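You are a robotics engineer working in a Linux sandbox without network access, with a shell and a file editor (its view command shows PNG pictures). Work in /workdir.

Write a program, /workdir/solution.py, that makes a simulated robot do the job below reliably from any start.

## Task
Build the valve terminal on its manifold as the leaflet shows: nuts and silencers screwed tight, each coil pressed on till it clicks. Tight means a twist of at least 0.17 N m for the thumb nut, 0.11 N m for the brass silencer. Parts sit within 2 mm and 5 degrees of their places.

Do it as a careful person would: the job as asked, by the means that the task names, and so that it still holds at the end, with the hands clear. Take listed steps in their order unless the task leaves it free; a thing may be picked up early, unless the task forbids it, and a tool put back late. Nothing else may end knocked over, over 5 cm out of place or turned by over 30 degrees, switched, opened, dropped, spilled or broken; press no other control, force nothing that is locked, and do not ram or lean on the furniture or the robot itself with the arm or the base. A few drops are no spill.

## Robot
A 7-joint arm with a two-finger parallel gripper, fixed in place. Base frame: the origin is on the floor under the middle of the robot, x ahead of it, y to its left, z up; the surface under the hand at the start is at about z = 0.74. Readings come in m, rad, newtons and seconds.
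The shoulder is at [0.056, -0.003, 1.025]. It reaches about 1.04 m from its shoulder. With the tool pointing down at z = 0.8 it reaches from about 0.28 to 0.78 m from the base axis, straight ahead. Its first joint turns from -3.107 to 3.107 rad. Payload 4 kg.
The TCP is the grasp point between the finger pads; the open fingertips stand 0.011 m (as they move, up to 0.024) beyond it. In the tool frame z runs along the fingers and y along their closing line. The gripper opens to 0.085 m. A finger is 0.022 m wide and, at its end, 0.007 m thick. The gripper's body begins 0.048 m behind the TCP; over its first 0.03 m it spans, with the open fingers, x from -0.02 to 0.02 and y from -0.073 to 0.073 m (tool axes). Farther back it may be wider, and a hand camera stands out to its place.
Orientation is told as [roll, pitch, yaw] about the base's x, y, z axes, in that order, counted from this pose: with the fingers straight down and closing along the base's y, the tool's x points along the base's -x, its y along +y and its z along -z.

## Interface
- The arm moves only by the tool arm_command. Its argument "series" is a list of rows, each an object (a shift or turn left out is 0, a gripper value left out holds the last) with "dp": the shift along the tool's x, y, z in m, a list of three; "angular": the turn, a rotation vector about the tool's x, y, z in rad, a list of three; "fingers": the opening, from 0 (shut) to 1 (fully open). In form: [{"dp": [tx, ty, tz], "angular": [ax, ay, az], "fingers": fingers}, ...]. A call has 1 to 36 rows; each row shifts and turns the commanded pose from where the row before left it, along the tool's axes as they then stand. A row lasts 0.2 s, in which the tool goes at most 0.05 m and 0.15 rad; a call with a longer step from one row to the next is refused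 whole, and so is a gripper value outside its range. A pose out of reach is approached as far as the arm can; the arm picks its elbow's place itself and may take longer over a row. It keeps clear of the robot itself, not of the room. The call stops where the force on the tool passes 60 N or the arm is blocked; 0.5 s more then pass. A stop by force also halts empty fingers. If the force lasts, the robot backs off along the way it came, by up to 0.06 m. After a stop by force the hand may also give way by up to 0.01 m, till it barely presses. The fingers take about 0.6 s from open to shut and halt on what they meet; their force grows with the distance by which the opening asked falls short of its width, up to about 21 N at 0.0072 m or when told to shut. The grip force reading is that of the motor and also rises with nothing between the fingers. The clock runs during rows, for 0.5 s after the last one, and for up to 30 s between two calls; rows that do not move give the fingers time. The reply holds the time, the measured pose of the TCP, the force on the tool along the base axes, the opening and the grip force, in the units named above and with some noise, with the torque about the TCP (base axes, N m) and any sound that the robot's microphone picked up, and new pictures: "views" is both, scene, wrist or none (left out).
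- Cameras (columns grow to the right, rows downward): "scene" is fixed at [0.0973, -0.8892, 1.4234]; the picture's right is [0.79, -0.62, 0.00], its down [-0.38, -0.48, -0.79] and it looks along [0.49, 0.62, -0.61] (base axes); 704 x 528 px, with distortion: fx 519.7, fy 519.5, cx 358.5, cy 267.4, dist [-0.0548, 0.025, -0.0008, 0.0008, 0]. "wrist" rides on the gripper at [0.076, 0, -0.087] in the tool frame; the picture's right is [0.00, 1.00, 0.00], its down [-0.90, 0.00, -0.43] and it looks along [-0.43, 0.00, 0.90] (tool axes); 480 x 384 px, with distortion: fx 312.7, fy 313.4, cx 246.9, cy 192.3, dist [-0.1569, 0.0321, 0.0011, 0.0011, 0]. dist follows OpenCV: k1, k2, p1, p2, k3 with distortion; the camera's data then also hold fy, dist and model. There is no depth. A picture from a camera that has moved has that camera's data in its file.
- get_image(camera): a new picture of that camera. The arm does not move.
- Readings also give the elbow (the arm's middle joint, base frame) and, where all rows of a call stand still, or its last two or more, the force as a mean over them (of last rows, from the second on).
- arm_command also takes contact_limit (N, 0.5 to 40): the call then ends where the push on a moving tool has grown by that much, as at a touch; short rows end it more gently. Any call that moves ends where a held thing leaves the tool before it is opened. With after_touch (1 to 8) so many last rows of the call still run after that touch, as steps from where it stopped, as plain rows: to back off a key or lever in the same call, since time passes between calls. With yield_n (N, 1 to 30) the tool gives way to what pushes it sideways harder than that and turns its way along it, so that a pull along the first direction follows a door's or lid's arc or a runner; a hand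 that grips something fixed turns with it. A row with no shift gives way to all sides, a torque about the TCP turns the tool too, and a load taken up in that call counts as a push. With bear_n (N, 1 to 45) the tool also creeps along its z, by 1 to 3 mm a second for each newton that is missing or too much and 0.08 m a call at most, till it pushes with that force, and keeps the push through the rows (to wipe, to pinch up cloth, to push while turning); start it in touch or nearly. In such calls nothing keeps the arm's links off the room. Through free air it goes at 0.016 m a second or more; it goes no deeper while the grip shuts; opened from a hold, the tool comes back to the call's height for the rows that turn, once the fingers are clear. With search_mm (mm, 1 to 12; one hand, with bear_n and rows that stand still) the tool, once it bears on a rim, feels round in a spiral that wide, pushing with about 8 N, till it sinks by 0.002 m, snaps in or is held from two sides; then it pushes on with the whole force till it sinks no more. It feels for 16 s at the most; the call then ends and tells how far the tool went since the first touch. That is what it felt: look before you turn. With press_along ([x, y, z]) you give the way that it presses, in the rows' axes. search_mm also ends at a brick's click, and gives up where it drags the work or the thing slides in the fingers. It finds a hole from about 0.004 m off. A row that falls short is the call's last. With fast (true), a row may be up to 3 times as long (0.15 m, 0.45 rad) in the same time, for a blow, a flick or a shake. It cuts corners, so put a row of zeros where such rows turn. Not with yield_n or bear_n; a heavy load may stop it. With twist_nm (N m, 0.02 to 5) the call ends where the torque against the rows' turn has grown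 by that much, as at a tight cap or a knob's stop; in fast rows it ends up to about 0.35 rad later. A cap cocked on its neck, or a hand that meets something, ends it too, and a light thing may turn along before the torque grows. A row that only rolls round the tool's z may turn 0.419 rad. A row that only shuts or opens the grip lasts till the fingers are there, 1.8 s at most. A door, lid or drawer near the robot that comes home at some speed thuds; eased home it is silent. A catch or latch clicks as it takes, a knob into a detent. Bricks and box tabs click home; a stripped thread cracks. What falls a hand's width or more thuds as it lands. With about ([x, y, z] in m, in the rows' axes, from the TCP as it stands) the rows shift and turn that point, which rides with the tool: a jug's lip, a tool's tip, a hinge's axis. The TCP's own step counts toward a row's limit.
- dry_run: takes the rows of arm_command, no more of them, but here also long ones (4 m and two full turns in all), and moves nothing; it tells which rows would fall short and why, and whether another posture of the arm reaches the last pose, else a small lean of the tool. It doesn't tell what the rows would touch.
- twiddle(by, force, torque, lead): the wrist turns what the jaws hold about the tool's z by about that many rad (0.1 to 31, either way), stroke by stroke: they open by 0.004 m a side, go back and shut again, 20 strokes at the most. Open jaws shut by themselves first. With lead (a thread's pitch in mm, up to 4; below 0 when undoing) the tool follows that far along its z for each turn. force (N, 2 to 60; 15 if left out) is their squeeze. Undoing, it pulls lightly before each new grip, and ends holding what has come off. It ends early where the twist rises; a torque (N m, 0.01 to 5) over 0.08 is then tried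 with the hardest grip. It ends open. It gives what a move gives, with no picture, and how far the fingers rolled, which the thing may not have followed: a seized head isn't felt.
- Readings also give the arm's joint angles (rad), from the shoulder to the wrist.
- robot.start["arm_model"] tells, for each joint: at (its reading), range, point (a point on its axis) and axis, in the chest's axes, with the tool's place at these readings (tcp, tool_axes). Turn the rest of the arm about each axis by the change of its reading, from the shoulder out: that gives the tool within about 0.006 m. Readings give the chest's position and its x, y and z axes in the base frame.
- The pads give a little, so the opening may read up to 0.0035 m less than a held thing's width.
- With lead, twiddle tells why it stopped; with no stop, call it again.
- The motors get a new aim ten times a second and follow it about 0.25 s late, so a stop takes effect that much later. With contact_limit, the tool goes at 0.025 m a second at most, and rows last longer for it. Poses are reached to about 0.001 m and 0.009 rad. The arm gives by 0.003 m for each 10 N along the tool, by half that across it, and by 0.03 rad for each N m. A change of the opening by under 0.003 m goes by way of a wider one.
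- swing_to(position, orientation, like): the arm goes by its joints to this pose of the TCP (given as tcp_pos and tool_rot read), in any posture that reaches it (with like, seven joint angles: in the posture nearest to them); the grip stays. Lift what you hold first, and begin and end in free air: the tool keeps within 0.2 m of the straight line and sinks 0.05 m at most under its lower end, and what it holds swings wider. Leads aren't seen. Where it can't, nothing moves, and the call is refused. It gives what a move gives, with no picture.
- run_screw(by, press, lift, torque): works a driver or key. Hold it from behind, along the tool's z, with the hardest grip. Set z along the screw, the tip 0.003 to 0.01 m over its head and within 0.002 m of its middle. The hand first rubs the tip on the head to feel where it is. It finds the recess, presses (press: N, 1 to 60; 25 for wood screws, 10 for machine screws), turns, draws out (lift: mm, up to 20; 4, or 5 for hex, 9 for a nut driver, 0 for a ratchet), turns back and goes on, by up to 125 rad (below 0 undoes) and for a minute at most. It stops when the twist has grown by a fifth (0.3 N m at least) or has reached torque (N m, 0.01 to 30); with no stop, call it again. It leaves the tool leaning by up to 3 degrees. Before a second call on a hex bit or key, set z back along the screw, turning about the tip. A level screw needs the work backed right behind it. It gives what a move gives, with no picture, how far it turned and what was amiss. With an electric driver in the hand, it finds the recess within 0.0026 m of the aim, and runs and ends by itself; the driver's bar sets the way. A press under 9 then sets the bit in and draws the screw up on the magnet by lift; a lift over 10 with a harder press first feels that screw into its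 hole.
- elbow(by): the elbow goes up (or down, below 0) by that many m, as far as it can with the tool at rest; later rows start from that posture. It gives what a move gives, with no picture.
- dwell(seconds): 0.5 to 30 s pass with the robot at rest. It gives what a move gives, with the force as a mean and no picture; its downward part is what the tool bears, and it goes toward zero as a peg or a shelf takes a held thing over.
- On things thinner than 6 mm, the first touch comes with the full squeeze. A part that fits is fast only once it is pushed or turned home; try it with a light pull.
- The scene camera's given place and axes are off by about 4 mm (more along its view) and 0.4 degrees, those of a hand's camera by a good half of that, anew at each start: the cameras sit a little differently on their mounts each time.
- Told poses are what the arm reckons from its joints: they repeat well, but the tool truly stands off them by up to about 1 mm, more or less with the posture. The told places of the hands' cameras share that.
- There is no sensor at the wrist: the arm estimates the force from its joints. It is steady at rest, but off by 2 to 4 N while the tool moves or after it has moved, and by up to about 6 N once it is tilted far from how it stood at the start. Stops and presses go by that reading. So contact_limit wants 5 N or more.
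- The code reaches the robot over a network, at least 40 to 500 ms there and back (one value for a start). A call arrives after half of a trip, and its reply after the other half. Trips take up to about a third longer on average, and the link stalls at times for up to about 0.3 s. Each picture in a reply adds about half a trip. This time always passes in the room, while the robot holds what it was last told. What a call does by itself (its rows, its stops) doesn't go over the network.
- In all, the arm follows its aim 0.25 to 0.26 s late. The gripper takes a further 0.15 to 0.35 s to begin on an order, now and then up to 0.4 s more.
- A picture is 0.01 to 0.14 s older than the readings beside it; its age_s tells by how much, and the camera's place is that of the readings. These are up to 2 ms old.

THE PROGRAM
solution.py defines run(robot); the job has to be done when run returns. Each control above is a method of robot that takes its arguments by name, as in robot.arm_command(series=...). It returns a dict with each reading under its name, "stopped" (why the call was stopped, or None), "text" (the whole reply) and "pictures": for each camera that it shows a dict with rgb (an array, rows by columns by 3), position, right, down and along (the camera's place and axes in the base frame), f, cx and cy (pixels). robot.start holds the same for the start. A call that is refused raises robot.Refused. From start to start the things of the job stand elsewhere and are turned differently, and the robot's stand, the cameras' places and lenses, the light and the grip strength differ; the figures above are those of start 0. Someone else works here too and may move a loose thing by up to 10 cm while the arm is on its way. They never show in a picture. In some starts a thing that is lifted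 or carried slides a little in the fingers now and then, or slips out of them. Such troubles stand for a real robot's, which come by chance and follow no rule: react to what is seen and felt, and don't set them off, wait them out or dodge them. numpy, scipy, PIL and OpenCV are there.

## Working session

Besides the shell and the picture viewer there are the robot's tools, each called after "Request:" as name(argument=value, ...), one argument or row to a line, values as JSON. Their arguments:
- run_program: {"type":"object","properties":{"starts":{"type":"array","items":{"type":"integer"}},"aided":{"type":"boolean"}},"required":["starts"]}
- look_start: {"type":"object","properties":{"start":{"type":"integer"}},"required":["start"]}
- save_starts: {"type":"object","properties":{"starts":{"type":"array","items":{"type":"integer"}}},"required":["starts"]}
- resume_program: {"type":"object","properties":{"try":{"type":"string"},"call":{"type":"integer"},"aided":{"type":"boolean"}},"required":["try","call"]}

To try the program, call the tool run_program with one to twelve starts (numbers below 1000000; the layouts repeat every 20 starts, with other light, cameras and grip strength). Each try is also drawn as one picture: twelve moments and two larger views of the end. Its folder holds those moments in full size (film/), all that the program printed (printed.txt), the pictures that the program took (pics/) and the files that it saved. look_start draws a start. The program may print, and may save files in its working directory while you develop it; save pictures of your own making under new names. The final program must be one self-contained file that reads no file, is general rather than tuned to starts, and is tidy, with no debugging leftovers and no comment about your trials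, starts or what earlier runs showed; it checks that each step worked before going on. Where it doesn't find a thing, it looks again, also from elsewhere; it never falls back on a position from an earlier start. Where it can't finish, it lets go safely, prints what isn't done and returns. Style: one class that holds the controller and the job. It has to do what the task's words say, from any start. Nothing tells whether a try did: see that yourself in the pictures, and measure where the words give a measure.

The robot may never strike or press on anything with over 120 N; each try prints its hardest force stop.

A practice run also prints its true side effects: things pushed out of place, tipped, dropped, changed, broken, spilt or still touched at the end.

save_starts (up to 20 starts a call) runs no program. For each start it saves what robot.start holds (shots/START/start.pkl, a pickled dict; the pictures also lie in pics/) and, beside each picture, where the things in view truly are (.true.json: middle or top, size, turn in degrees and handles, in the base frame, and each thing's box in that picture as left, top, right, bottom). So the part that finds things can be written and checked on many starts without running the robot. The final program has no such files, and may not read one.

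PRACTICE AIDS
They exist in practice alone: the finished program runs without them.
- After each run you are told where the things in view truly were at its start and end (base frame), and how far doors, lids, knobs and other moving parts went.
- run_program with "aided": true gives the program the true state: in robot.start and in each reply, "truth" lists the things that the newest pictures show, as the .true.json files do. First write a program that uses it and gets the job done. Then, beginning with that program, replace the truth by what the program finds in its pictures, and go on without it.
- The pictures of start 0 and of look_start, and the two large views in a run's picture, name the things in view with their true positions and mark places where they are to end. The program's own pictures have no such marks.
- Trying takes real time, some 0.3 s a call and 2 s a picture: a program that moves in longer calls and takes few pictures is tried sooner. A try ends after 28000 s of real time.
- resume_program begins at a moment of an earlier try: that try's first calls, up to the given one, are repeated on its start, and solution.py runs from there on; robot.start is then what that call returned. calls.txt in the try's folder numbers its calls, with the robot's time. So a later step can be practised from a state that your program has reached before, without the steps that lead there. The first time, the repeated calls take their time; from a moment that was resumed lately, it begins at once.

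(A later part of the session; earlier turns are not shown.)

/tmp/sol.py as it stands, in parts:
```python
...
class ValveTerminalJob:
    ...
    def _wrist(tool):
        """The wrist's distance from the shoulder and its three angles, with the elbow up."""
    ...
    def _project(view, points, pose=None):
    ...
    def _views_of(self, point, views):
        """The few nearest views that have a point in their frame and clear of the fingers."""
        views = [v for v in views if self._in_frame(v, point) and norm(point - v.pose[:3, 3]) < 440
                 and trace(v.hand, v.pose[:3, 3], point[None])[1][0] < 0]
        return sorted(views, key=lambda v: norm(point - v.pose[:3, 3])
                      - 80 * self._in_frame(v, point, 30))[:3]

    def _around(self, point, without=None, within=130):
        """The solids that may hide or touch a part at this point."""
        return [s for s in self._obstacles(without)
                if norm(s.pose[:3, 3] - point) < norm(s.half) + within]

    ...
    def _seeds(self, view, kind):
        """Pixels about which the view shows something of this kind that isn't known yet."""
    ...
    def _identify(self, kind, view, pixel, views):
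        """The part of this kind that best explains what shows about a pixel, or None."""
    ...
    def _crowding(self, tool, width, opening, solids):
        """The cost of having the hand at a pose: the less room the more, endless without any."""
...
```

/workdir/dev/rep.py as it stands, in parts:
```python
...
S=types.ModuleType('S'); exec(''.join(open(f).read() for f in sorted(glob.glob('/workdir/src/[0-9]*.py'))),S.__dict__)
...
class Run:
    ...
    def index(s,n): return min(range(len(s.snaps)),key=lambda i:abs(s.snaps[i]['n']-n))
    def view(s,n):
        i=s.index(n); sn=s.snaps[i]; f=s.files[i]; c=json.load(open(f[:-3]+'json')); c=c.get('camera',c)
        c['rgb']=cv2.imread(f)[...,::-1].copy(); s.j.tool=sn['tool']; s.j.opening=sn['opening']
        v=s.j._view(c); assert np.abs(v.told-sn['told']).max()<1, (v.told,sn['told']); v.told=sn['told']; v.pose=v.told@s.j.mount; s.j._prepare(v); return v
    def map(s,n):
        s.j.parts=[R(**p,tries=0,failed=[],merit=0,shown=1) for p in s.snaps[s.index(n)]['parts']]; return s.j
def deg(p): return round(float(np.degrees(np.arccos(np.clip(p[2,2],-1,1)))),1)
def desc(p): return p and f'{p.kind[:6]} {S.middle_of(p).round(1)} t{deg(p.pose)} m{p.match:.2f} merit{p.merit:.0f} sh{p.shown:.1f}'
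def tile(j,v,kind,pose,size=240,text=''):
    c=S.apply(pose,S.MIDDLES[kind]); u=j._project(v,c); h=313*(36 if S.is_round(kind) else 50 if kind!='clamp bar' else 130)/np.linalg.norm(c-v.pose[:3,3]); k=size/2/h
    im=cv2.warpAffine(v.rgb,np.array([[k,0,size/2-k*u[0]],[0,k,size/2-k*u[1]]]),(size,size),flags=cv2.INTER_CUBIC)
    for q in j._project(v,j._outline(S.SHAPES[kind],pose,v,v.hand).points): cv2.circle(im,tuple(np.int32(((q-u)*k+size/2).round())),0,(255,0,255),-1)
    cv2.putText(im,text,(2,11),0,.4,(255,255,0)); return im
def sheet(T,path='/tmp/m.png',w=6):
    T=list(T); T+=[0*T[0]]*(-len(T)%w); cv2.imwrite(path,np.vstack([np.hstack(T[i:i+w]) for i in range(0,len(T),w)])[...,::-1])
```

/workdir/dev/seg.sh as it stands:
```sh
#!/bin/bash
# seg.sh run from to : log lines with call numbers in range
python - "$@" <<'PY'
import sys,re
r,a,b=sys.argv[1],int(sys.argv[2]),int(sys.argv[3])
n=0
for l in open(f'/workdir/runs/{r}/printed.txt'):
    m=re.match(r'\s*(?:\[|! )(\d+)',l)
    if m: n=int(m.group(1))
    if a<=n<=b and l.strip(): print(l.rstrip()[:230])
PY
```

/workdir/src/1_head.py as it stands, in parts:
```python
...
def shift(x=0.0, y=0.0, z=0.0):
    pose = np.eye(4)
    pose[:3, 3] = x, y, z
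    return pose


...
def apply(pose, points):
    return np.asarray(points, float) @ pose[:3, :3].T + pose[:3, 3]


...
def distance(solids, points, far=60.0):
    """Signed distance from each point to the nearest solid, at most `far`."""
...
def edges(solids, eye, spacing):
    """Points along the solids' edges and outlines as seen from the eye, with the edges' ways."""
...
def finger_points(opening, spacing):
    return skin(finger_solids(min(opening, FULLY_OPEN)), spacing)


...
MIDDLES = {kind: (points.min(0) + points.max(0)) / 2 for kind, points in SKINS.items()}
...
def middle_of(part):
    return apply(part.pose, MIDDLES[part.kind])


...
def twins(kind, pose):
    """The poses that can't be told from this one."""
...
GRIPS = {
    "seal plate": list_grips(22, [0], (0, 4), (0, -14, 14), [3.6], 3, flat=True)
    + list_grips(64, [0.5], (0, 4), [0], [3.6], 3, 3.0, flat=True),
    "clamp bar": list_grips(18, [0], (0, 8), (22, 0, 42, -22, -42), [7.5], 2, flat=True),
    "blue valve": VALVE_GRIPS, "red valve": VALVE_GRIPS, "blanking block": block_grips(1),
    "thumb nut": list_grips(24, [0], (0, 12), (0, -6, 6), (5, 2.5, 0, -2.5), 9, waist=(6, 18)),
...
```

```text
start 13: the program ran to its end; ended at 1213 s after 688 calls; force stops 0; side effects: none; picture: runs/020_start13/film.png
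truly, at the start (base frame, m): seal plate middle [0.733, 0.196, 0.758], turned -90.0 degrees; seal plate middle [0.733, 0.153, 0.758], turned -90.0 degrees; seal plate middle [0.733, 0.11, 0.758], turned -90.0 degrees; seal plate middle [0.733, 0.067, 0.758], turned -90.0 degrees; seal plate middle [0.733, 0.024, 0.758], turned -90.0 degrees; blue valve middle [0.593, 0.328, 0.771], turned 100.0 degrees; red valve middle [0.441, 0.092, 0.763], turned -41.0 degrees; blanking block middle [0.825, 0.361, 0.753], turned 108.0 degrees; blue valve middle [0.46, 0.223, 0.763], turned -97.0 degrees; red valve middle [0.591, 0.424, 0.771], turned 23.0 degrees; clamp bar middle [0.645, -0.112, 0.762], turned 0.0 degrees; thumb nut middle [0.576, -0.309, 0.749], turned -164.0 degrees; thumb nut middle [0.685, -0.309, 0.749], turned -63.0 degrees; solenoid coil middle [0.411, -0.189, 0.753], turned 114.0 degrees; solenoid coil middle [0.554, 0.059, 0.761], turned 146.0 degrees; solenoid coil middle [0.651, -0.15, 0.761], turned -13.0 degrees
truly, at the end (base frame, m): seal plate middle [0.61, 0.186, 0.776], turned -90.0 degrees; seal plate middle [0.61, 0.148, 0.776], turned -90.0 degrees; seal plate middle [0.61, 0.11, 0.776], turned -90.0 degrees; seal plate middle [0.61, 0.072, 0.776], turned -90.0 degrees; seal plate middle [0.61, 0.034, 0.776], turned -90.0 degrees; blue valve middle [0.61, 0.187, 0.801], turned -90.0 degrees; red valve middle [0.61, 0.148, 0.801], turned -90.0 degrees; blanking block middle [0.61, 0.111, 0.791], turned -90.0 degrees; blue valve middle [0.61, 0.072, 0.801], turned -90.0 degrees; red valve middle [0.61, 0.034, 0.801], turned -90.0 degrees; clamp bar middle [0.6, 0.111, 0.808], turned 90.0 degrees; thumb nut middle [0.6, 0.0, 0.821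], turned -113.0 degrees; solenoid coil middle [0.629, 0.034, 0.817], turned -160.0 degrees; solenoid coil middle [0.629, 0.148, 0.817], turned 63.0 degrees; solenoid coil middle [0.629, 0.072, 0.817], turned -24.0 degrees; brass silencer middle [0.628, -0.038, 0.788], turned 2.0 degrees
                                                                                                                                                                                                                                                                                                                                                                                                                                                                                                                                                                                                                                                                                                                                                                                                                                                                                                                                                                                                                                                                                                                                                                                                                                                                                                                                                                                                                                                                                                                                                                                                                                                                                                                                                                                                                                                                                                                                                                                                                                                                                                                                                                                               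                                                                                                                                                                                                                                                                                                                                  
500 NOCLICK; 686 HOME [-0.5  1.  -1.1  1.3  0.9  1.3  0.4]  [] 19

start 14: the program ran to its end; ended at 768 s after 490 calls; force stops 0; side effects: none; picture: runs/020_start14/film.png
truly, at the start (base frame, m): seal plate middle [0.745, 0.256, 0.758], turned -94.0 degrees; seal plate middle [0.742, 0.213, 0.758], turned -94.0 degrees; seal plate middle [0.739, 0.17, 0.758], turned -94.0 degrees; seal plate middle [0.736, 0.127, 0.758], turned -94.0 degrees; seal plate middle [0.733, 0.085, 0.758], turned -94.0 degrees; blue valve middle [0.633, 0.508, 0.771], turned 0.0 degrees; red valve middle [0.46, 0.315, 0.763], turned -73.0 degrees; blanking block middle [0.767, 0.516, 0.761], turned -27.0 degrees; blue valve middle [0.488, 0.185, 0.763], turned 155.0 degrees; red valve middle [0.351, 0.364, 0.763], turned 36.0 degrees; clamp bar middle [0.645, -0.062, 0.762], turned 0.0 degrees; thumb nut middle [0.896, -0.094, 0.749], turned -13.0 degrees; thumb nut middle [0.447, 0.094, 0.749], turned -39.0 degrees; solenoid coil middle [0.53, 0.086, 0.751], turned -87.0 degrees; solenoid coil middle [0.898, -0.161, 0.753], turned -8.0 degrees; solenoid coil middle [0.442, -0.009, 0.753], turned -31.0 degrees
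truly, at the end (base frame, m): seal plate middle [0.61, 0.122, 0.776], turned -90.0 degrees; seal plate middle [0.61, 0.237, 0.776], turned 90.0 degrees; seal plate middle [0.61, 0.198, 0.776], turned -90.0 degrees; seal plate middle [0.61, 0.16, 0.776], turned -90.0 degrees; seal plate middle [0.61, 0.085, 0.776], turned 90.0 degrees; blue valve middle [0.61, 0.123, 0.801], turned -90.0 degrees; red valve middle [0.61, 0.199, 0.801], turned -90.0 degrees; blanking block middle [0.61, 0.161, 0.791], turned -90.0 degrees; blue valve middle [0.61, 0.236, 0.801], turned -90.0 degrees; red valve middle [0.43, 0.274, 0.772], turned 46.0 degrees; clamp bar middle [0.645, -0.062, 0.762], turned 0.0 degrees; thumb nut middle [0.896, -0.094, 0.749], turned -13.0 degrees; thumb nut middle [0.447, 0.094, 0.749], turned -39.0 degrees; solenoid coil middle [0.53, 0.086, 0.751], turned -87.0 degrees; solenoid coil middle [0.898, -0.161, 0.753], turned -8.0 degrees; solenoid coil middle [0.442, -0.009, 0.753], turned -31.0 degrees
                                                                                                                                                                                                                                                                                                                                                                                                                                                                                                                                                                                                                                                                                                                                                                                                                                                                                                                                                                                                                                                                                                                                                                                                                                                                                                                                                                                                                    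                                                                                                                                                                                                                                                                                                                                                                                                                                             
 the tool; the commanded pose is now the measured one; 138 LOST seal plate [ -1. -38.  79.]; 144 NEAR seal plate [([0.0, -22.0, 2.0], 0.0, 0.69, 'true[ 0.1 -0.9  0.2] t0')]; 281 HOME [0.4 0.6 0.  1.4 0.  1.1 0.5] stopped in row 16: the held thing left the tool; the commanded pose is now the measured one; 285 LOST blanking block [ 0.  0. 86.]; 288 NEAR blanking block [([-103.0, 51.0, -21.0], 0.0, 0.84, 'true[ 0.  -0.6  0.2] t0')]; 340 HOME [ 0.7  0.5 -0.1  1.7  0.1  1.  -0.6] stopped in row 9: the held thing left the tool; the commanded pose is now the measured one; 344 LOST red valve [ -0. -74.  84.]; 356 NEAR red valve []; 356 SEARCH red valve; 488 HOME [-0.4  0.6 -0.3  1.6  0.2  1.  -1.1]  [] 9

start 15: the program ran to its end; ended at 1544 s after 1053 calls; force stops 0; side effects: none; picture: runs/020_start15/film.png
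truly, at the start (base frame, m): seal plate middle [0.681, 0.185, 0.758], turned -86.0 degrees; seal plate middle [0.683, 0.142, 0.758], turned -86.0 degrees; seal plate middle [0.686, 0.099, 0.758], turned -86.0 degrees; seal plate middle [0.689, 0.056, 0.758], turned -86.0 degrees; seal plate middle [0.692, 0.013, 0.758], turned -86.0 degrees; blue valve middle [0.794, 0.435, 0.763], turned 83.0 degrees; red valve middle [0.398, 0.472, 0.763], turned -121.0 degrees; blanking block middle [0.628, 0.428, 0.761], turned 14.0 degrees; blue valve middle [0.708, 0.338, 0.768], turned 129.0 degrees; red valve middle [0.395, 0.271, 0.763], turned 131.0 degrees; clamp bar middle [0.595, -0.112, 0.762], turned 0.0 degrees; thumb nut middle [0.576, -0.255, 0.757], turned -168.0 degrees; thumb nut middle [0.78, -0.232, 0.749], turned 72.0 degrees; solenoid coil middle [0.51, -0.003, 0.761], turned 85.0 degrees; solenoid coil middle [0.407, -0.024, 0.753], turned -100.0 degrees; solenoid coil middle [0.765, -0.165, 0.753], turned -9.0 degrees
truly, at the end (base frame, m): 
                                                                                                                                                                                                                                                                                                                                                                                                                                                                                                                                                                                                                                                                                                                                                                                                                                                                                                                                                                                                                                                                                                                                                                                                                                                                                                                                                                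                                                                                                                                                                                                                                                                                                                                                                                                                                                                                                 
k 7.7; 953 HIGH blanking block 7.8; 956 HIGH blanking block 7.8; 959 HIGH blanking block 7.7; 963 HIGH blanking block 7.9; 967 HIGH blanking block 7.7; 972 HIGH blanking block 8.0; 976 HIGH blanking block 7.7; 985 HIGH blanking block 7.4; 990 HIGH blanking block 7.6; 994 HIGH blanking block 7.4; 999 HIGH blanking block 7.5; 1004 HIGH blanking block 7.8; 1009 HIGH blanking block 7.7; 1014 HIGH blanking block 7.7; 1019 HIGH blanking block 7.5; 1022 HIGH blanking block 7.7; 1025 HIGH blanking block 7.8; 1030 HIGH blanking block 7.7; 1034 HIGH blanking block 7.6; 1039 HIGH blanking block 7.7; 1042 HIGH blanking block 7.8; 1044 ASIDE blanking block; 1051 HOME [ 0.7  0.6 -0.2  1.8  0.2  0.7 -0.3]  [] 7

start 17: the program ran to its end; ended at 1611 s after 742 calls; force stops 0; side effects: none; picture: runs/020_start17/film.png
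truly, at the start (base frame, m): seal plate middle [0.688, 0.275, 0.758], turned -86.0 degrees; seal plate middle [0.691, 0.232, 0.758], turned -86.0 degrees; seal plate middle [0.693, 0.189, 0.758], turned -86.0 degrees; seal plate middle [0.696, 0.147, 0.758], turned -86.0 degrees; seal plate middle [0.699, 0.104, 0.758], turned -86.0 degrees; blue valve middle [0.383, 0.441, 0.763], turned -120.0 degrees; red valve middle [0.753, 0.544, 0.763], turned 178.0 degrees; blanking block middle [0.728, 0.453, 0.753], turned -169.0 degrees; blue valve middle [0.439, 0.234, 0.763], turned 46.0 degrees; red valve middle [0.705, 0.613, 0.763], turned 5.0 degrees; clamp bar middle [0.595, -0.012, 0.762], turned 0.0 degrees; thumb nut middle [0.774, -0.127, 0.749], turned -77.0 degrees; thumb nut middle [0.763, -0.053, 0.749], turned -43.0 degrees; solenoid coil middle [0.337, -0.087, 0.753], turned -34.0 degrees; solenoid coil middle [0.509, 0.069, 0.761], turned -77.0 degrees; solenoid coil middle [0.614, -0.076, 0.761], turned -88.0 degrees
truly, at the end (base frame, m): seal plate middle [0.56, 0.286, 0.776], turned -90.0 degrees; seal plate middle [0.56, 0.248, 0.776], turned -90.0 degrees; seal plate middle [0.56, 0.21, 0.776], turned -90.0 degrees; seal plate middle [0.56, 0.172, 0.776], turned -90.0 degrees; blue valve middle [0.56, 0.173, 0.801], turned -90.0 degrees; red valve middle [0.56, 0.134, 0.801], turned -90.0 degrees; blanking block middle [0.56, 0.21, 0.791], turned -90.0 degrees; blue valve middle [0.56, 0.286, 0.801], turned -90.0 degrees; red valve middle [0.56, 0.248, 0.801], turned -90.0 degrees; clamp bar middle [0.55, 0.211, 0.808], turned 90.0 degrees; thumb nut middle [0.55, 0.32, 0.821], turned 87.0 degrees; thumb nut middle [0.55, 0.1, 0.821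], turned 150.0 degrees; solenoid coil middle [0.579, 0.134, 0.818], turned 40.0 degrees; solenoid coil middle [0.579, 0.286, 0.817], turned -82.0 degrees; solenoid coil middle [0.579, 0.173, 0.818], turned -79.0 degrees; solenoid coil middle [0.579, 0.248, 0.818], turned 149.0 degrees
                                                                                                                                                                                                                                                                                                                                                                                                                                                                                                                                                                                                                                                                                                                                                                                                                                                                                                                                                                                                                                                                                                                                                                                                                                                                                                                                                                                                                                                                                                                                                                                                                                                                                                                                                                                                                                                                                                                                                                                                                                                                                                                                                                                                 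                                    
46 STOCK 20; 281 HOME [ 0.5  0.5  0.1  1.7 -0.1  1.   0. ] stopped in row 16: the held thing left the tool; the commanded pose is now the measured one; 285 LOST red valve [ -0. -77.  86.]; 295 NEAR red valve [([-129.0, 30.0, -11.0], 0.0, 0.77, 'true[1.4 0.3 0.3] t0')]; 686 NOPICK brass silencer; 740 HOME [-0.4  1.  -1.1  1.5  0.9  1.3  0.3]  [] 19

start 18: the program ran to its end; ended at 1354 s after 735 calls; force stops 0; side effects: none; picture: runs/020_start18/film.png
truly, at the start (base frame, m): seal plate middle [0.688, -0.093, 0.758], turned -92.0 degrees; seal plate middle [0.686, -0.136, 0.758], turned -92.0 degrees; seal plate middle [0.685, -0.179, 0.758], turned -92.0 degrees; seal plate middle [0.683, -0.222, 0.758], turned -92.0 degrees; seal plate middle [0.682, -0.265, 0.758], turned -92.0 degrees; blue valve middle [0.42, 0.017, 0.763], turned -146.0 degrees; red valve middle [0.522, 0.146, 0.771], turned -2.0 degrees; blanking block middle [0.541, 0.246, 0.753], turned 138.0 degrees; blue valve middle [0.71, 0.025, 0.763], turned -169.0 degrees; red valve middle [0.726, 0.174, 0.763], turned -45.0 degrees; clamp bar middle [0.595, -0.412, 0.762], turned 0.0 degrees; thumb nut middle [0.386, -0.39, 0.749], turned -152.0 degrees; thumb nut middle [0.414, -0.217, 0.749], turned -45.0 degrees; solenoid coil middle [0.51, -0.291, 0.761], turned 167.0 degrees; solenoid coil middle [0.685, -0.352, 0.753], turned -83.0 degrees; solenoid coil middle [0.611, -0.326, 0.761], turned 56.0 degrees
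truly, at the end (base frame, m): seal plate middle [0.56, -0.266, 0.776], turned -90.0 degrees; seal plate middle [0.56, -0.114, 0.776], turned -90.0 degrees; seal plate middle [0.56, -0.152, 0.776], turned -90.0 degrees; seal plate middle [0.56, -0.19, 0.776], turned -90.0 degrees; blue valve middle [0.56, -0.114, 0.801], turned -90.0 degrees; red valve middle [0.56, -0.152, 0.801], turned -90.0 degrees; blanking block middle [0.56, -0.19, 0.791], turned 90.0 degrees; blue valve middle [0.56, -0.228, 0.801], turned -90.0 degrees; red valve middle [0.56, -0.266, 0.801], turned -90.0 degrees; clamp bar middle [0.55, -0.191, 0.808], turned -90.0 degrees; thumb nut middle [0.55, -0.08, 0.821], turned 162.0 degrees; thumb nut middle [0.55, -0.3, 0.821], turned -45.0 degrees; solenoid coil middle [0.579, -0.228, 0.817], turned -18.0 degrees; solenoid coil middle [0.579, -0.152, 0.817], turned 142.0 degrees; solenoid coil middle [0.579, -0.266, 0.817], turned -27.0 degrees; solenoid coil middle [0.579, -0.114, 0.817], turned 175.0 degrees
                                                                                                                                                                                                                                                                                                                                                                                                                                                                                                                                                                                                                                                                                                                                                                                                                                                                                                                                                                                                                                                                                                                                                                                                                                                                                                                                                                                                     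                                                                                                                                                                                                                                                                                                                                                                                                                                                                                                                                                                                                                                                                                                                                                                                                                                                                                                                                                                                                                                                                                                                                         
733 HOME [-1.   1.1 -1.1  1.   1.   1.5  0.5]  [] 19

start 19: the program ran to its end; ended at 1506 s after 815 calls; force stops 0; side effects: none; picture: runs/020_start19/film.png
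truly, at the start (base frame, m): seal plate middle [0.688, 0.34, 0.758], turned -87.0 degrees; seal plate middle [0.69, 0.297, 0.758], turned -87.0 degrees; seal plate middle [0.692, 0.255, 0.758], turned -87.0 degrees; seal plate middle [0.694, 0.212, 0.758], turned -87.0 degrees; seal plate middle [0.696, 0.169, 0.758], turned -87.0 degrees; blue valve middle [0.519, 0.509, 0.771], turned 160.0 degrees; red valve middle [0.812, 0.537, 0.763], turned 13.0 degrees; blanking block middle [0.374, 0.539, 0.753], turned -2.0 degrees; blue valve middle [0.697, 0.405, 0.763], turned 88.0 degrees; red valve middle [0.442, 0.32, 0.763], turned -52.0 degrees; clamp bar middle [0.605, 0.046, 0.762], turned 0.0 degrees; thumb nut middle [0.802, -0.009, 0.749], turned -162.0 degrees; thumb nut middle [0.674, -0.14, 0.749], turned -91.0 degrees; solenoid coil middle [0.326, 0.157, 0.753], turned 29.0 degrees; solenoid coil middle [0.316, 0.077, 0.753], turned 14.0 degrees; solenoid coil middle [0.64, 0.107, 0.751], turned 83.0 degrees
truly, at the end (base frame, m): seal plate middle [0.56, 0.298, 0.776], turned -90.0 degrees; seal plate middle [0.56, 0.26, 0.776], turned -90.0 degrees; seal plate middle [0.56, 0.222, 0.776], turned -90.0 degrees; seal plate middle [0.56, 0.184, 0.776], turned -90.0 degrees; blue valve middle [0.56, 0.222, 0.801], turned -90.0 degrees; red valve middle [0.56, 0.184, 0.801], turned -90.0 degrees; blanking block middle [0.56, 0.26, 0.791], turned 90.0 degrees; blue valve middle [0.56, 0.336, 0.801], turned -90.0 degrees; red valve middle [0.56, 0.298, 0.801], turned -90.0 degrees; clamp bar middle [0.55, 0.261, 0.808], turned 90.0 degrees; thumb nut middle [0.55, 0.37, 0.821], turned 85.0 degrees; thumb nut middle [0.55, 0.15, 0.821], turned 63.0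 degrees; solenoid coil middle [0.579, 0.336, 0.818], turned -13.0 degrees; solenoid coil middle [0.579, 0.222, 0.818], turned -15.0 degrees; solenoid coil middle [0.579, 0.184, 0.818], turned -8.0 degrees; solenoid coil middle [0.579, 0.298, 0.818], turned 17.0 degrees
                                                                                                                                                                                                                                                                                                                                                                                                                                                                                                                                                                                                                                                                                                                                                                                                                                                                                                                                                                                                                                                                                                                                                                                                                                                                                                                                                                                                                                                                                                                                                                                                                                                                                                                                                                                                                                                                                                                                                                                                                                                                                                                                                                                                                 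                                                                                                                
491 NOPICK solenoid coil; 508 NOCLICK; 650 LOST brass silencer [-103.  -28.   50.]; 663 NEAR brass silencer []; 663 NOPICK brass silencer; 669 NEAR brass silencer [([-136.0, 4.0, -24.0], 90.0, 0.73, '')]; 813 HOME [-0.4  1.1 -1.2  1.4  1.   1.4  0.3]  [] 19
```

```bash
cd /workdir; dev/seg.sh 020_start7 188 200; echo; dev/seg.sh 020_start15 185 290 | cut -c1-180 | head -60
```

```text
[191 366] seated True 0.84 [-0.1  0.3 -0.2] true[-0.5  0.  -0.1] t0
[191 366] CHECK red valve
[194 374] plan blanking block [777. 532. 753.] tilt 0.0 m0.68 final None
[194 374] plan blanking block [777. 532. 753.] tilt 0.0 m0.68 stage None
[194 374] plan blanking block [777. 532. 753.] tilt 0.0 m0.68 stage None
[194 374] plan blanking block [777. 532. 753.] tilt 0.0 m0.68 stage None
[194 374] ROOM blanking block
[197 390] plan blanking block [777. 532. 753.] tilt 0.0 m0.61 final None
[197 390] plan blanking block [777. 532. 753.] tilt 0.0 m0.61 stage None
[197 390] plan blanking block [777. 532. 753.] tilt 0.0 m0.61 stage None
[197 390] plan blanking block [777. 532. 753.] tilt 0.0 m0.61 stage None
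[197 390] ROOM blanking block
[200 406] plan blanking block [777. 532. 753.] tilt 0.0 m0.64 final None
[200 406] plan blanking block [777. 532. 753.] tilt 0.0 m0.64 stage None
[200 406] plan blanking block [777. 532. 753.] tilt 0.0 m0.64 stage None
[200 406] plan blanking block [777. 532. 753.] tilt 0.0 m0.64 stage None
[200 406] ROOM blanking block

[188 307] seated True 0.8 [ 1.5 -0.2 -0.1] true[ 0.6 -0.4 -0.2] t0
[188 307] CHECK blue valve
[191 312] plan red valve [395. 272. 763.] tilt 0.0 m0.75 final c0.2 w64/82 a[-0.  0. 14.] p0
[194 316]   hover True true[ 0.  -0.5 -0.2] t0
[197 323]   shut w64.0 g36.6 tip751.1 (-0.5, False) [-1.8, -0.8, -1.0]
[198 324] pick True w64.0 [ 0.3 -0.  -0.1]
[201 331]   hand 0.82 [-0.5  0.4  0.3] true[-0.   0.6  0.5] t0
[205 337]   lower -0.4 xy [-0.1  0.1] [-0.3, 0.0, 3.3] False
[209 342] seated True 0.83 [ 0.3  0.1 -0.3] true[ 0.3 -0.4 -0.2] t0
[209 342] CHECK red valve
[212 346] plan blanking block [628. 429. 761.] tilt 0.0 m0.73 final c0.6 w64/82 a[-0. -0. 14.] p0
[215 350]   hover True true[ 0.2 -1.  -0.2] t0
[218 357]   shut w64.0 g36.3 tip759.3 (0.7, False) [-0.7, -0.1, 4.0]
[219 358] pick True w64.0 [0.3 0.  0.1]
     ! 220 arm_command ['stopped in row 7: the held thing left the tool; the commanded pose is now the measured one']
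[220 361] HOME [ 0.6  1.  -0.2  0.6  0.2  1.5 -0.3] stopped in row 7: the held thing left the tool; the commanded pose is now the measured one
[224 371] LOST blanking block [ 1.  1. 85.]
[237 392] NEAR blanking block []
[237 392] SEARCH blanking block
[276 453] plan blanking block [552. 433. 759.] tilt 90.0 m0.78 final None
[276 453] plan blanking block [552. 433. 759.] tilt 90.0 m0.78 stage c4.2 w64/82 a[ 0.  4. 16.] p60
[279 460]   hover True true[ 0.1  0.3 -0.1] t90
[282 467]   shut w64.0 g36.2 tip758.4 (-0.7, False) [0.8, 0.2, -0.4]
[283 468] pick True w64.0 [-0.1 -0.   0. ]
[286 473]   hand 0.69 [0.1 0.6 0.9] true[0.5 0.1 0.4] t180
[290 479]   lower -0.2 xy [0.  0.7] [-2.4, 0.8, 0.5] True
```

View /workdir/runs/020_start15/film.png

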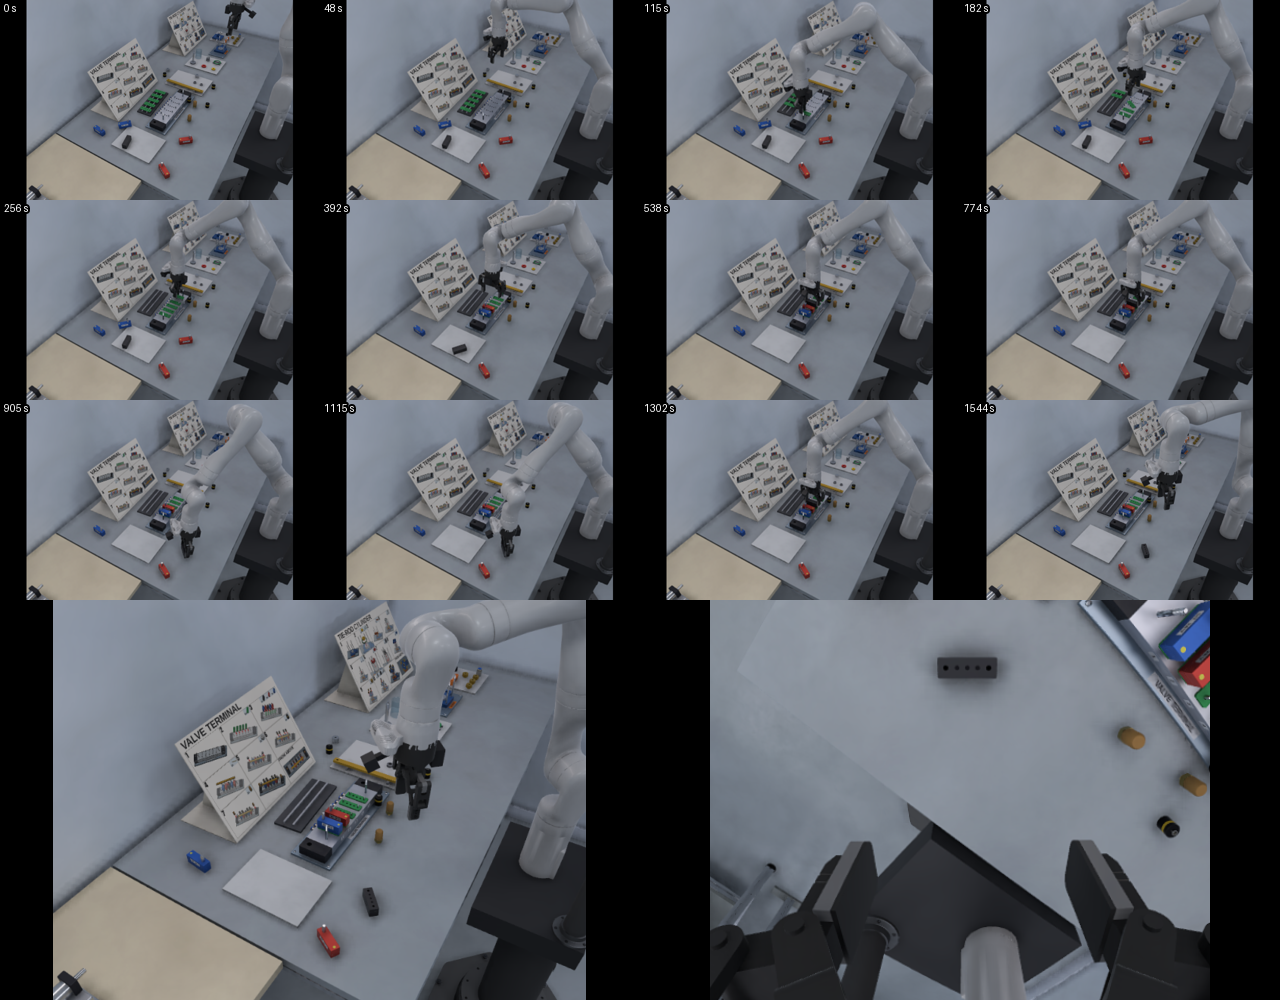

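View /workdir/runs/020_start14/film.png

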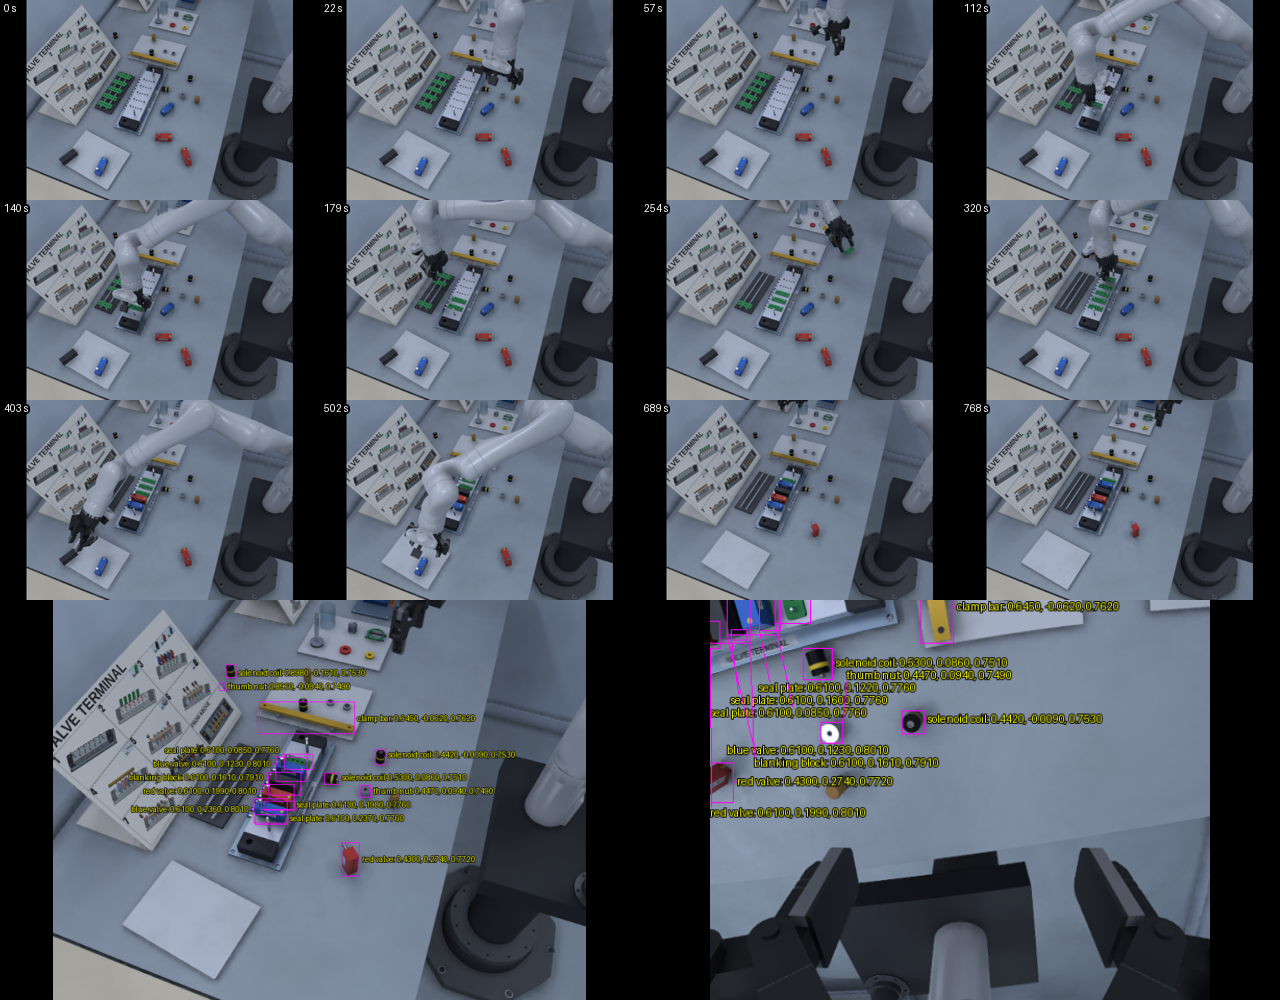

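```bash
cd /workdir && for s in 1 14 15 17 19; do echo == $s; grep -h "^\[.*\(LOST\|NEAR\|HOME\|NOPICK\|ASIDE\|SEARCH\|UNSEAT\|STOCK\|stock\)\|left the tool\|thud" runs/020_start$s/printed.txt | cut -c1-170 | head -32; done
```

```text
== 1
[45 66] stock [('blue ', 0.75, 8.6), ('red v', 0.76, 15.1), ('brass', 0.77, 51.2), ('solen', 0.66, 69.7), ('blank', 0.64, 0.0)] 19
[45 66] CHECK stock
[101 186] LOST seal plate [-0.  0. 63.]
[104 189] NEAR seal plate [([0.0, -1.0, 2.0], 0.0, 0.71, 'true[-0.4  0.8  0.5] t0')]
     ! 237 arm_command ['stopped in row 4: the held thing left the tool; the commanded pose is now the measured one']
[239 423] LOST blue valve [ 19. 412.  52.]
[242 428] NEAR blue valve [([7.0, 404.0, -11.0], 0.0, 0.87, 'true[0.2 0.2 0.2] t0')]
[242 428] NOPICK blue valve
     ! 316 arm_command ['stopped in row 7: the held thing left the tool; the commanded pose is now the measured one']
[316 567] HOME [ 0.   0.6  0.1  1.5 -0.1  1.1  0.3] stopped in row 7: the held thing left the tool; the commanded pose is now the measured one
[320 576] LOST clamp bar [ -9. -23. 118.]
[333 602] NEAR clamp bar []
[333 602] SEARCH clamp bar
[797 1638] HOME [-0.6  1.1 -1.3  1.5  1.   1.4  0.2] 
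99 HIGH seal plate 7.4; 101 LOST seal plate [-0.  0. 63.]; 104 NEAR seal plate [([0.0, -1.0, 2.0], 0.0, 0.71, 'true[-0.4  0.8  0.5] t0')]; 239 LOST blue valve [ 19. 412. 
== 14
[46 58] stock [('solen', 0.72, 90.0), ('blank', 0.78, 4.7), ('thumb', 0.63, 0.0)] 19
[46 58] CHECK stock
     ! 60 arm_command ['stopped in row 1: the held thing left the tool; the commanded pose is now the measured one']
[60 114] LOST seal plate [14. 76. 53.]
[63 117] NEAR seal plate [([-0.0, 90.0, 1.0], 0.0, 0.88, 'true[ 0.3 -0.1  0.9] t0')]
     ! 134 arm_command ['stopped in row 6: the held thing left the tool; the commanded pose is now the measured one']
[134 214] HOME [ 0.2  0.8  0.   1.4 -0.   1.  -0.2] stopped in row 6: the held thing left the tool; the commanded pose is now the measured one
[138 222] LOST seal plate [ -1. -38.  79.]
[144 230] NEAR seal plate [([0.0, -22.0, 2.0], 0.0, 0.69, 'true[ 0.1 -0.9  0.2] t0')]
     ! 281 arm_command ['heard: thud', 'stopped in row 16: the held thing left the tool; the commanded pose is now the measured on']
[281 458] HOME [0.4 0.6 0.  1.4 0.  1.1 0.5] stopped in row 16: the held thing left the tool; the commanded pose is now the measured one
[285 466] LOST blanking block [ 0.  0. 86.]
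[288 468] NEAR blanking block [([-103.0, 51.0, -21.0], 0.0, 0.84, 'true[ 0.  -0.6  0.2] t0')]
     ! 340 arm_command ['heard: thud', 'stopped in row 9: the held thing left the tool; the commanded pose is now the measured one']
[340 550] HOME [ 0.7  0.5 -0.1  1.7  0.1  1.  -0.6] stopped in row 9: the held thing left the tool; the commanded pose is now the measured one
[344 560] LOST red valve [ -0. -74.  84.]
[356 576] NEAR red valve []
[356 576] SEARCH red valve
[488 749] HOME [-0.4  0.6 -0.3  1.6  0.2  1.  -1.1] 
 the tool; the commanded pose is now the measured one; 138 LOST seal plate [ -1. -38.  79.]; 144 NEAR seal plate [([0.0, -22.0, 2.0], 0.0, 0.69, 'true[ 0.1 -0.9  0.2] t0'
== 15
[46 62] stock [('seal ', 0.68, 1.6), ('seal ', 0.69, 0.0), ('seal ', 0.67, 1.4), ('seal ', 0.66, 0.0), ('seal ', 0.69, 0.0), ('blue ', 0.82, 9.1), ('solen', 0.69, 0.0), (
[46 62] CHECK stock
     ! 99 arm_command ['stopped in row 6: the held thing left the tool; the commanded pose is now the measured one']
[99 170] HOME [ 0.2  0.7 -0.1  1.6  0.1  0.8 -0.3] stopped in row 6: the held thing left the tool; the commanded pose is now the measured one
[103 178] LOST seal plate [-1.  1. 80.]
[106 180] NEAR seal plate [([11.0, -13.0, 2.0], 0.0, 0.79, 'true[-0.  -0.1 -0.3] t0')]
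     ! 220 arm_command ['stopped in row 7: the held thing left the tool; the commanded pose is now the measured one']
[220 361] HOME [ 0.6  1.  -0.2  0.6  0.2  1.5 -0.3] stopped in row 7: the held thing left the tool; the commanded pose is now the measured one
[224 371] LOST blanking block [ 1.  1. 85.]
[237 392] NEAR blanking block []
[237 392] SEARCH blanking block
[429 679] ASIDE blanking block
[583 892] ASIDE blanking block
[739 1106] ASIDE blanking block
[894 1319] ASIDE blanking block
[1044 1527] ASIDE blanking block
[1051 1539] HOME [ 0.7  0.6 -0.2  1.8  0.2  0.7 -0.3] 
== 17
[46 71] stock [('seal ', 0.69, 0.0), ('seal ', 0.69, 0.0), ('thumb', 0.76, 79.2)] 20
[46 71] CHECK stock
[46 71] STOCK 20
     ! 281 arm_command ['heard: thud', 'stopped in row 16: the held thing left the tool; the commanded pose is now the measured on']
[281 551] HOME [ 0.5  0.5  0.1  1.7 -0.1  1.   0. ] stopped in row 16: the held thing left the tool; the commanded pose is now the measured one
[285 560] LOST red valve [ -0. -77.  86.]
[295 576] NEAR red valve [([-129.0, 30.0, -11.0], 0.0, 0.77, 'true[1.4 0.3 0.3] t0')]
[686 1471] NOPICK brass silencer
[740 1603] HOME [-0.4  1.  -1.1  1.5  0.9  1.3  0.3] 
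46 STOCK 20; 281 HOME [ 0.5  0.5  0.1  1.7 -0.1  1.   0. ] stopped in row 16: the held thing left the tool; the commanded pose is now the measured one; 285 LOST red valve
== 19
[47 58] stock [('seal ', 0.7, 0.0), ('solen', 0.64, 90.0)] 19
[47 58] CHECK stock
[491 904] NOPICK solenoid coil
     ! 650 arm_command ['stopped in row 1: the held thing left the tool; the commanded pose is now the measured one']
[650 1159] LOST brass silencer [-103.  -28.   50.]
[663 1182] NEAR brass silencer []
[663 1182] NOPICK brass silencer
[669 1190] NEAR brass silencer [([-136.0, 4.0, -24.0], 90.0, 0.73, '')]
[813 1500] HOME [-0.4  1.1 -1.2  1.4  1.   1.4  0.3] 
```

```bash
cd /workdir/dev && export OMP_NUM_THREADS=1 OPENBLAS_NUM_THREADS=1 && cat > t7.py <<'E'
from rep import *
r=Run('020_start7'); j=r.map(197); j.tool=r.snaps[r.index(197)]['tool']
p=[p for p in j.parts if p.kind=='blanking block'][0]
here=j._around(S.middle_of(p),p,260)
for g in sorted(S.GRIPS[p.kind],key=lambda g:g.cost):
    for tw in S.twins(p.kind,p.pose):
        tool=tw@g.pose; w=j._wrist(tool); wh=j._wrist(tool@S.shift(z=-45))
        if w.span<760 and abs(g.anchor[2]-14)<3 and abs(g.anchor[0])<3:
            body=S.distance(here,S.apply(tool,S.BODY_POINTS),30.).min(); shut=S.distance(here,S.apply(tool,S.finger_points(g.width,4)),10.).min()
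            print(g.width,g.anchor.round(),'lean',180-deg(tool),f'span {w.span:.0f} sw {w.swivel:.2f} bend {w.bend:.2f} {wh.bend:.2f} roll {w.roll:.2f} body {body:.1f} shut {shut:.1f}',j._crowding(tool,g.width,g.width+7,here))
T=[]
v=r.view(197); T.append(cv2.resize(v.rgb,(300,240)))
r=Run('020_start17'); j=r.map(50)
for p in j.parts:
    if p.kind=='thumb nut':
        V=[r.view(s['n']) for s in r.snaps[:15]]; print(desc(p))
        if deg(p.pose)>5: T+=[np.pad(tile(j,v,p.kind,p.pose),((0,0),(0,60),(0,0))) for v in j._views_of(S.middle_of(p),V)]
r=Run('020_start19'); j=r.map(655)
for s in r.snaps:
    if 645<s['n']<672: T.append(cv2.resize(r.view(s['n']).rgb,(300,240)))
r=Run('020_start15'); j=r.map(1048); v=r.view(1050); p=[p for p in j.parts if p.kind=='blanking block'][0]
T.append(np.pad(tile(j,r.view(294),p.kind,[p for p in r.map(297).parts if p.kind=='blanking block'][0].pose),((0,0),(0,60),(0,0))))
sheet(T,w=5)
E
timeout 500 python t7.py
```

```text
22 [-0.  0. 14.] lean 30.0 span 749 sw 0.30 bend 1.16 1.11 roll -2.51 body -5.7 shut -5.1 inf
22 [ 0.  0. 14.] lean 30.0 span 749 sw 0.30 bend 1.16 1.11 roll 0.63 body -5.7 shut -5.1 inf
22 [-1.  0. 14.] lean 45.0 span 693 sw 0.82 bend 0.60 0.58 roll -1.95 body -7.3 shut -7.4 inf
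22 [ 1.  0. 14.] lean 45.0 span 693 sw 0.82 bend 0.60 0.58 roll 1.19 body -7.3 shut -7.4 inf
22 [-1.  0. 14.] lean 60.0 span 659 sw 1.67 bend 0.57 0.61 roll -1.07 body -21.4 shut -7.5 inf
22 [ 1.  0. 14.] lean 60.0 span 659 sw 1.67 bend 0.57 0.61 roll 2.07 body -7.5 shut -7.5 inf
thumb  [514.2 241.2 752.2] t79.2 m0.76 merit0 sh1.0
thumb  [ 773.  -124.7  748.7] t0.0 m0.98 merit0 sh1.0
thumb  [762.7 -51.3 748.7] t0.0 m0.94 merit0 sh1.0
```

View /tmp/m.png

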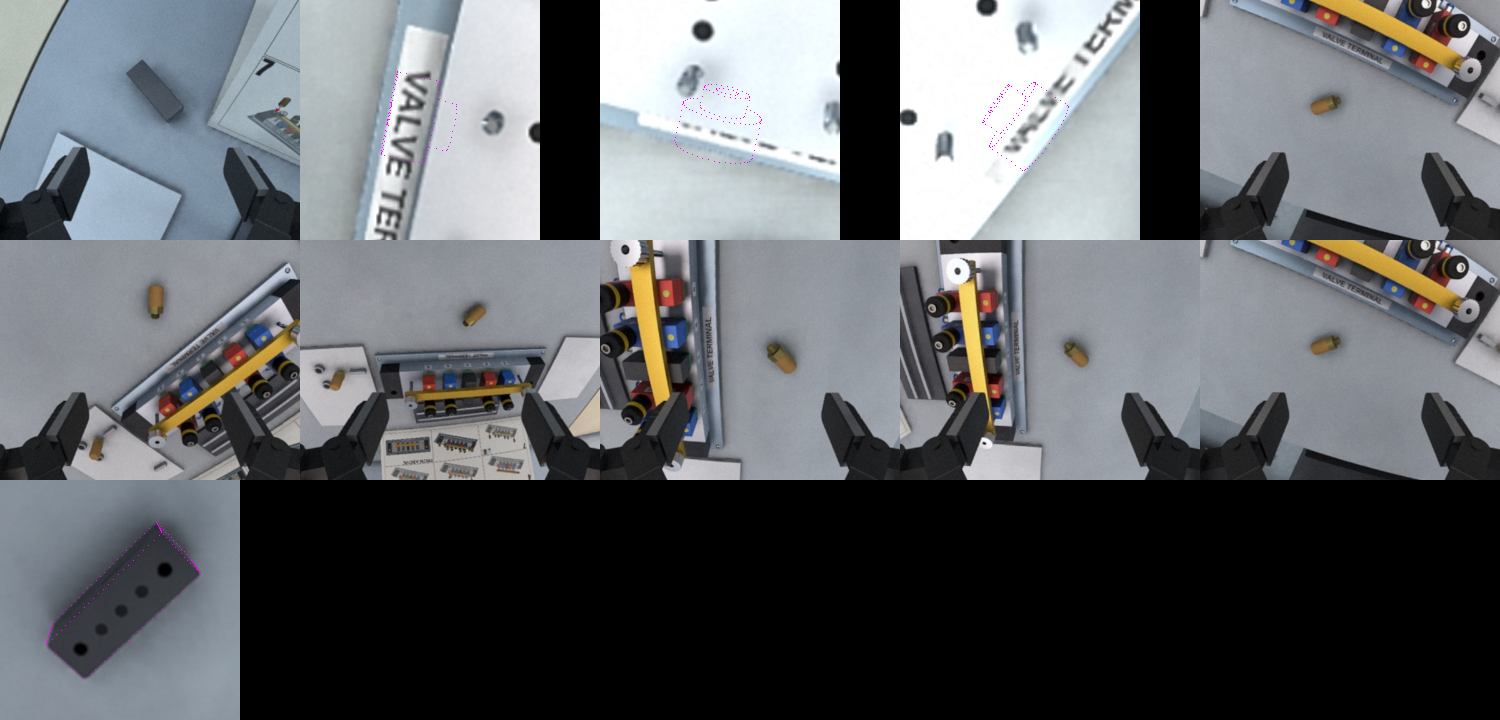

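```bash
cd /workdir/dev && export OMP_NUM_THREADS=1 OPENBLAS_NUM_THREADS=1 && cat > t7.py <<'E'
from rep import *
r=Run('020_start7'); j=r.map(197)
p=[p for p in j.parts if p.kind=='blanking block'][0]
print(S.apply(np.linalg.inv(j.station),S.middle_of(p)), [ (np.linalg.inv(j.station)@s.pose)[:3,3] for s in j.fixtures['leaflet']])
T=[]
def over(v,solids):
    im=v.rgb.copy(); pts,_=S.edges(solids,v.pose[:3,3],4); pts=pts[(pts-v.pose[:3,3])@v.pose[:3,2]>30]
    for q in j._project(v,pts): cv2.circle(im,tuple(np.int32(q.round())),1,(255,0,255),-1)
    return im
for n in [197]+[s['n'] for s in r.snaps[:15] if s['k'] in (1,9,10,11,12)]: T.append(over(r.view(n),j.fixtures['leaflet']))
sheet(T,w=3)
r=Run('020_start19'); j=r.map(655); k='brass silencer'
N=[s['n'] for s in r.snaps if 650<s['n']<665]; V=[r.view(n) for n in N]; print(N)
print([desc(p) for p in j.parts if p.kind==k])
om=j._measure
def m(*a):
    p=om(*a); print('     measure',S.apply(a[1],S.MIDDLES[k]).round(1),deg(a[1]),'->',desc(p)); return p
for i,v in enumerate(V):
    for heat,px in j._seeds(v,k): print(i,px,desc(j._identify(k,v,px,V)), '|', desc(j._identify(k,v,px,[v])))
E
timeout 500 python t7.py; cd ..; dev/seg.sh 020_start19 640 672
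```

```text
[215.63 271.99 -21.  ] [array([288.46,  -1.18,  96.79]), array([289.99,  -1.2 , -32.5 ])]
[653, 656, 660, 663]
['brass  [538.6   9.3 769.1] t0.0 m0.81 merit0 sh1.0']
0 [191 171] brass  [424.3 263.5 750.4] t90.0 m0.71 merit265 sh3.0 | None
1 [249  90] None | brass  [413.7 273.9 759.8] t179.0 m0.35 merit18 sh1.0
2 [283 117] brass  [424.3 263.6 750.4] t90.0 m0.71 merit265 sh3.0 | brass  [404.  262.  761.1] t0.0 m0.38 merit12 sh1.0
3 [299 198] brass  [424.3 263.6 750.4] t90.0 m0.71 merit265 sh3.0 | brass  [423.3 266.1 746. ] t90.0 m0.76 merit90 sh1.0
[642 1148] plan brass silencer [457. 233. 761.] tilt 0.0 m0.87 final c0.0 w20/38 a[-0.  0. 28.] p0
[645 1151]   hover True
[648 1156]   shut w19.6 g35.2 tip765.2 (-0.6, False) [0.6, 0.1, -0.6]
     ! 650 arm_command ['stopped in row 1: the held thing left the tool; the commanded pose is now the measured one']
[650 1159] LOST brass silencer [-103.  -28.   50.]
[663 1182] NEAR brass silencer []
[663 1182] pick False w85.0 False
[663 1182] NOPICK brass silencer
[669 1190] NEAR brass silencer [([-136.0, 4.0, -24.0], 90.0, 0.73, '')]
[672 1195] plan brass silencer [538.   9. 769.] tilt 0.0 m0.88 final c0.0 w20/38 a[-0.  0. 28.] p0
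```

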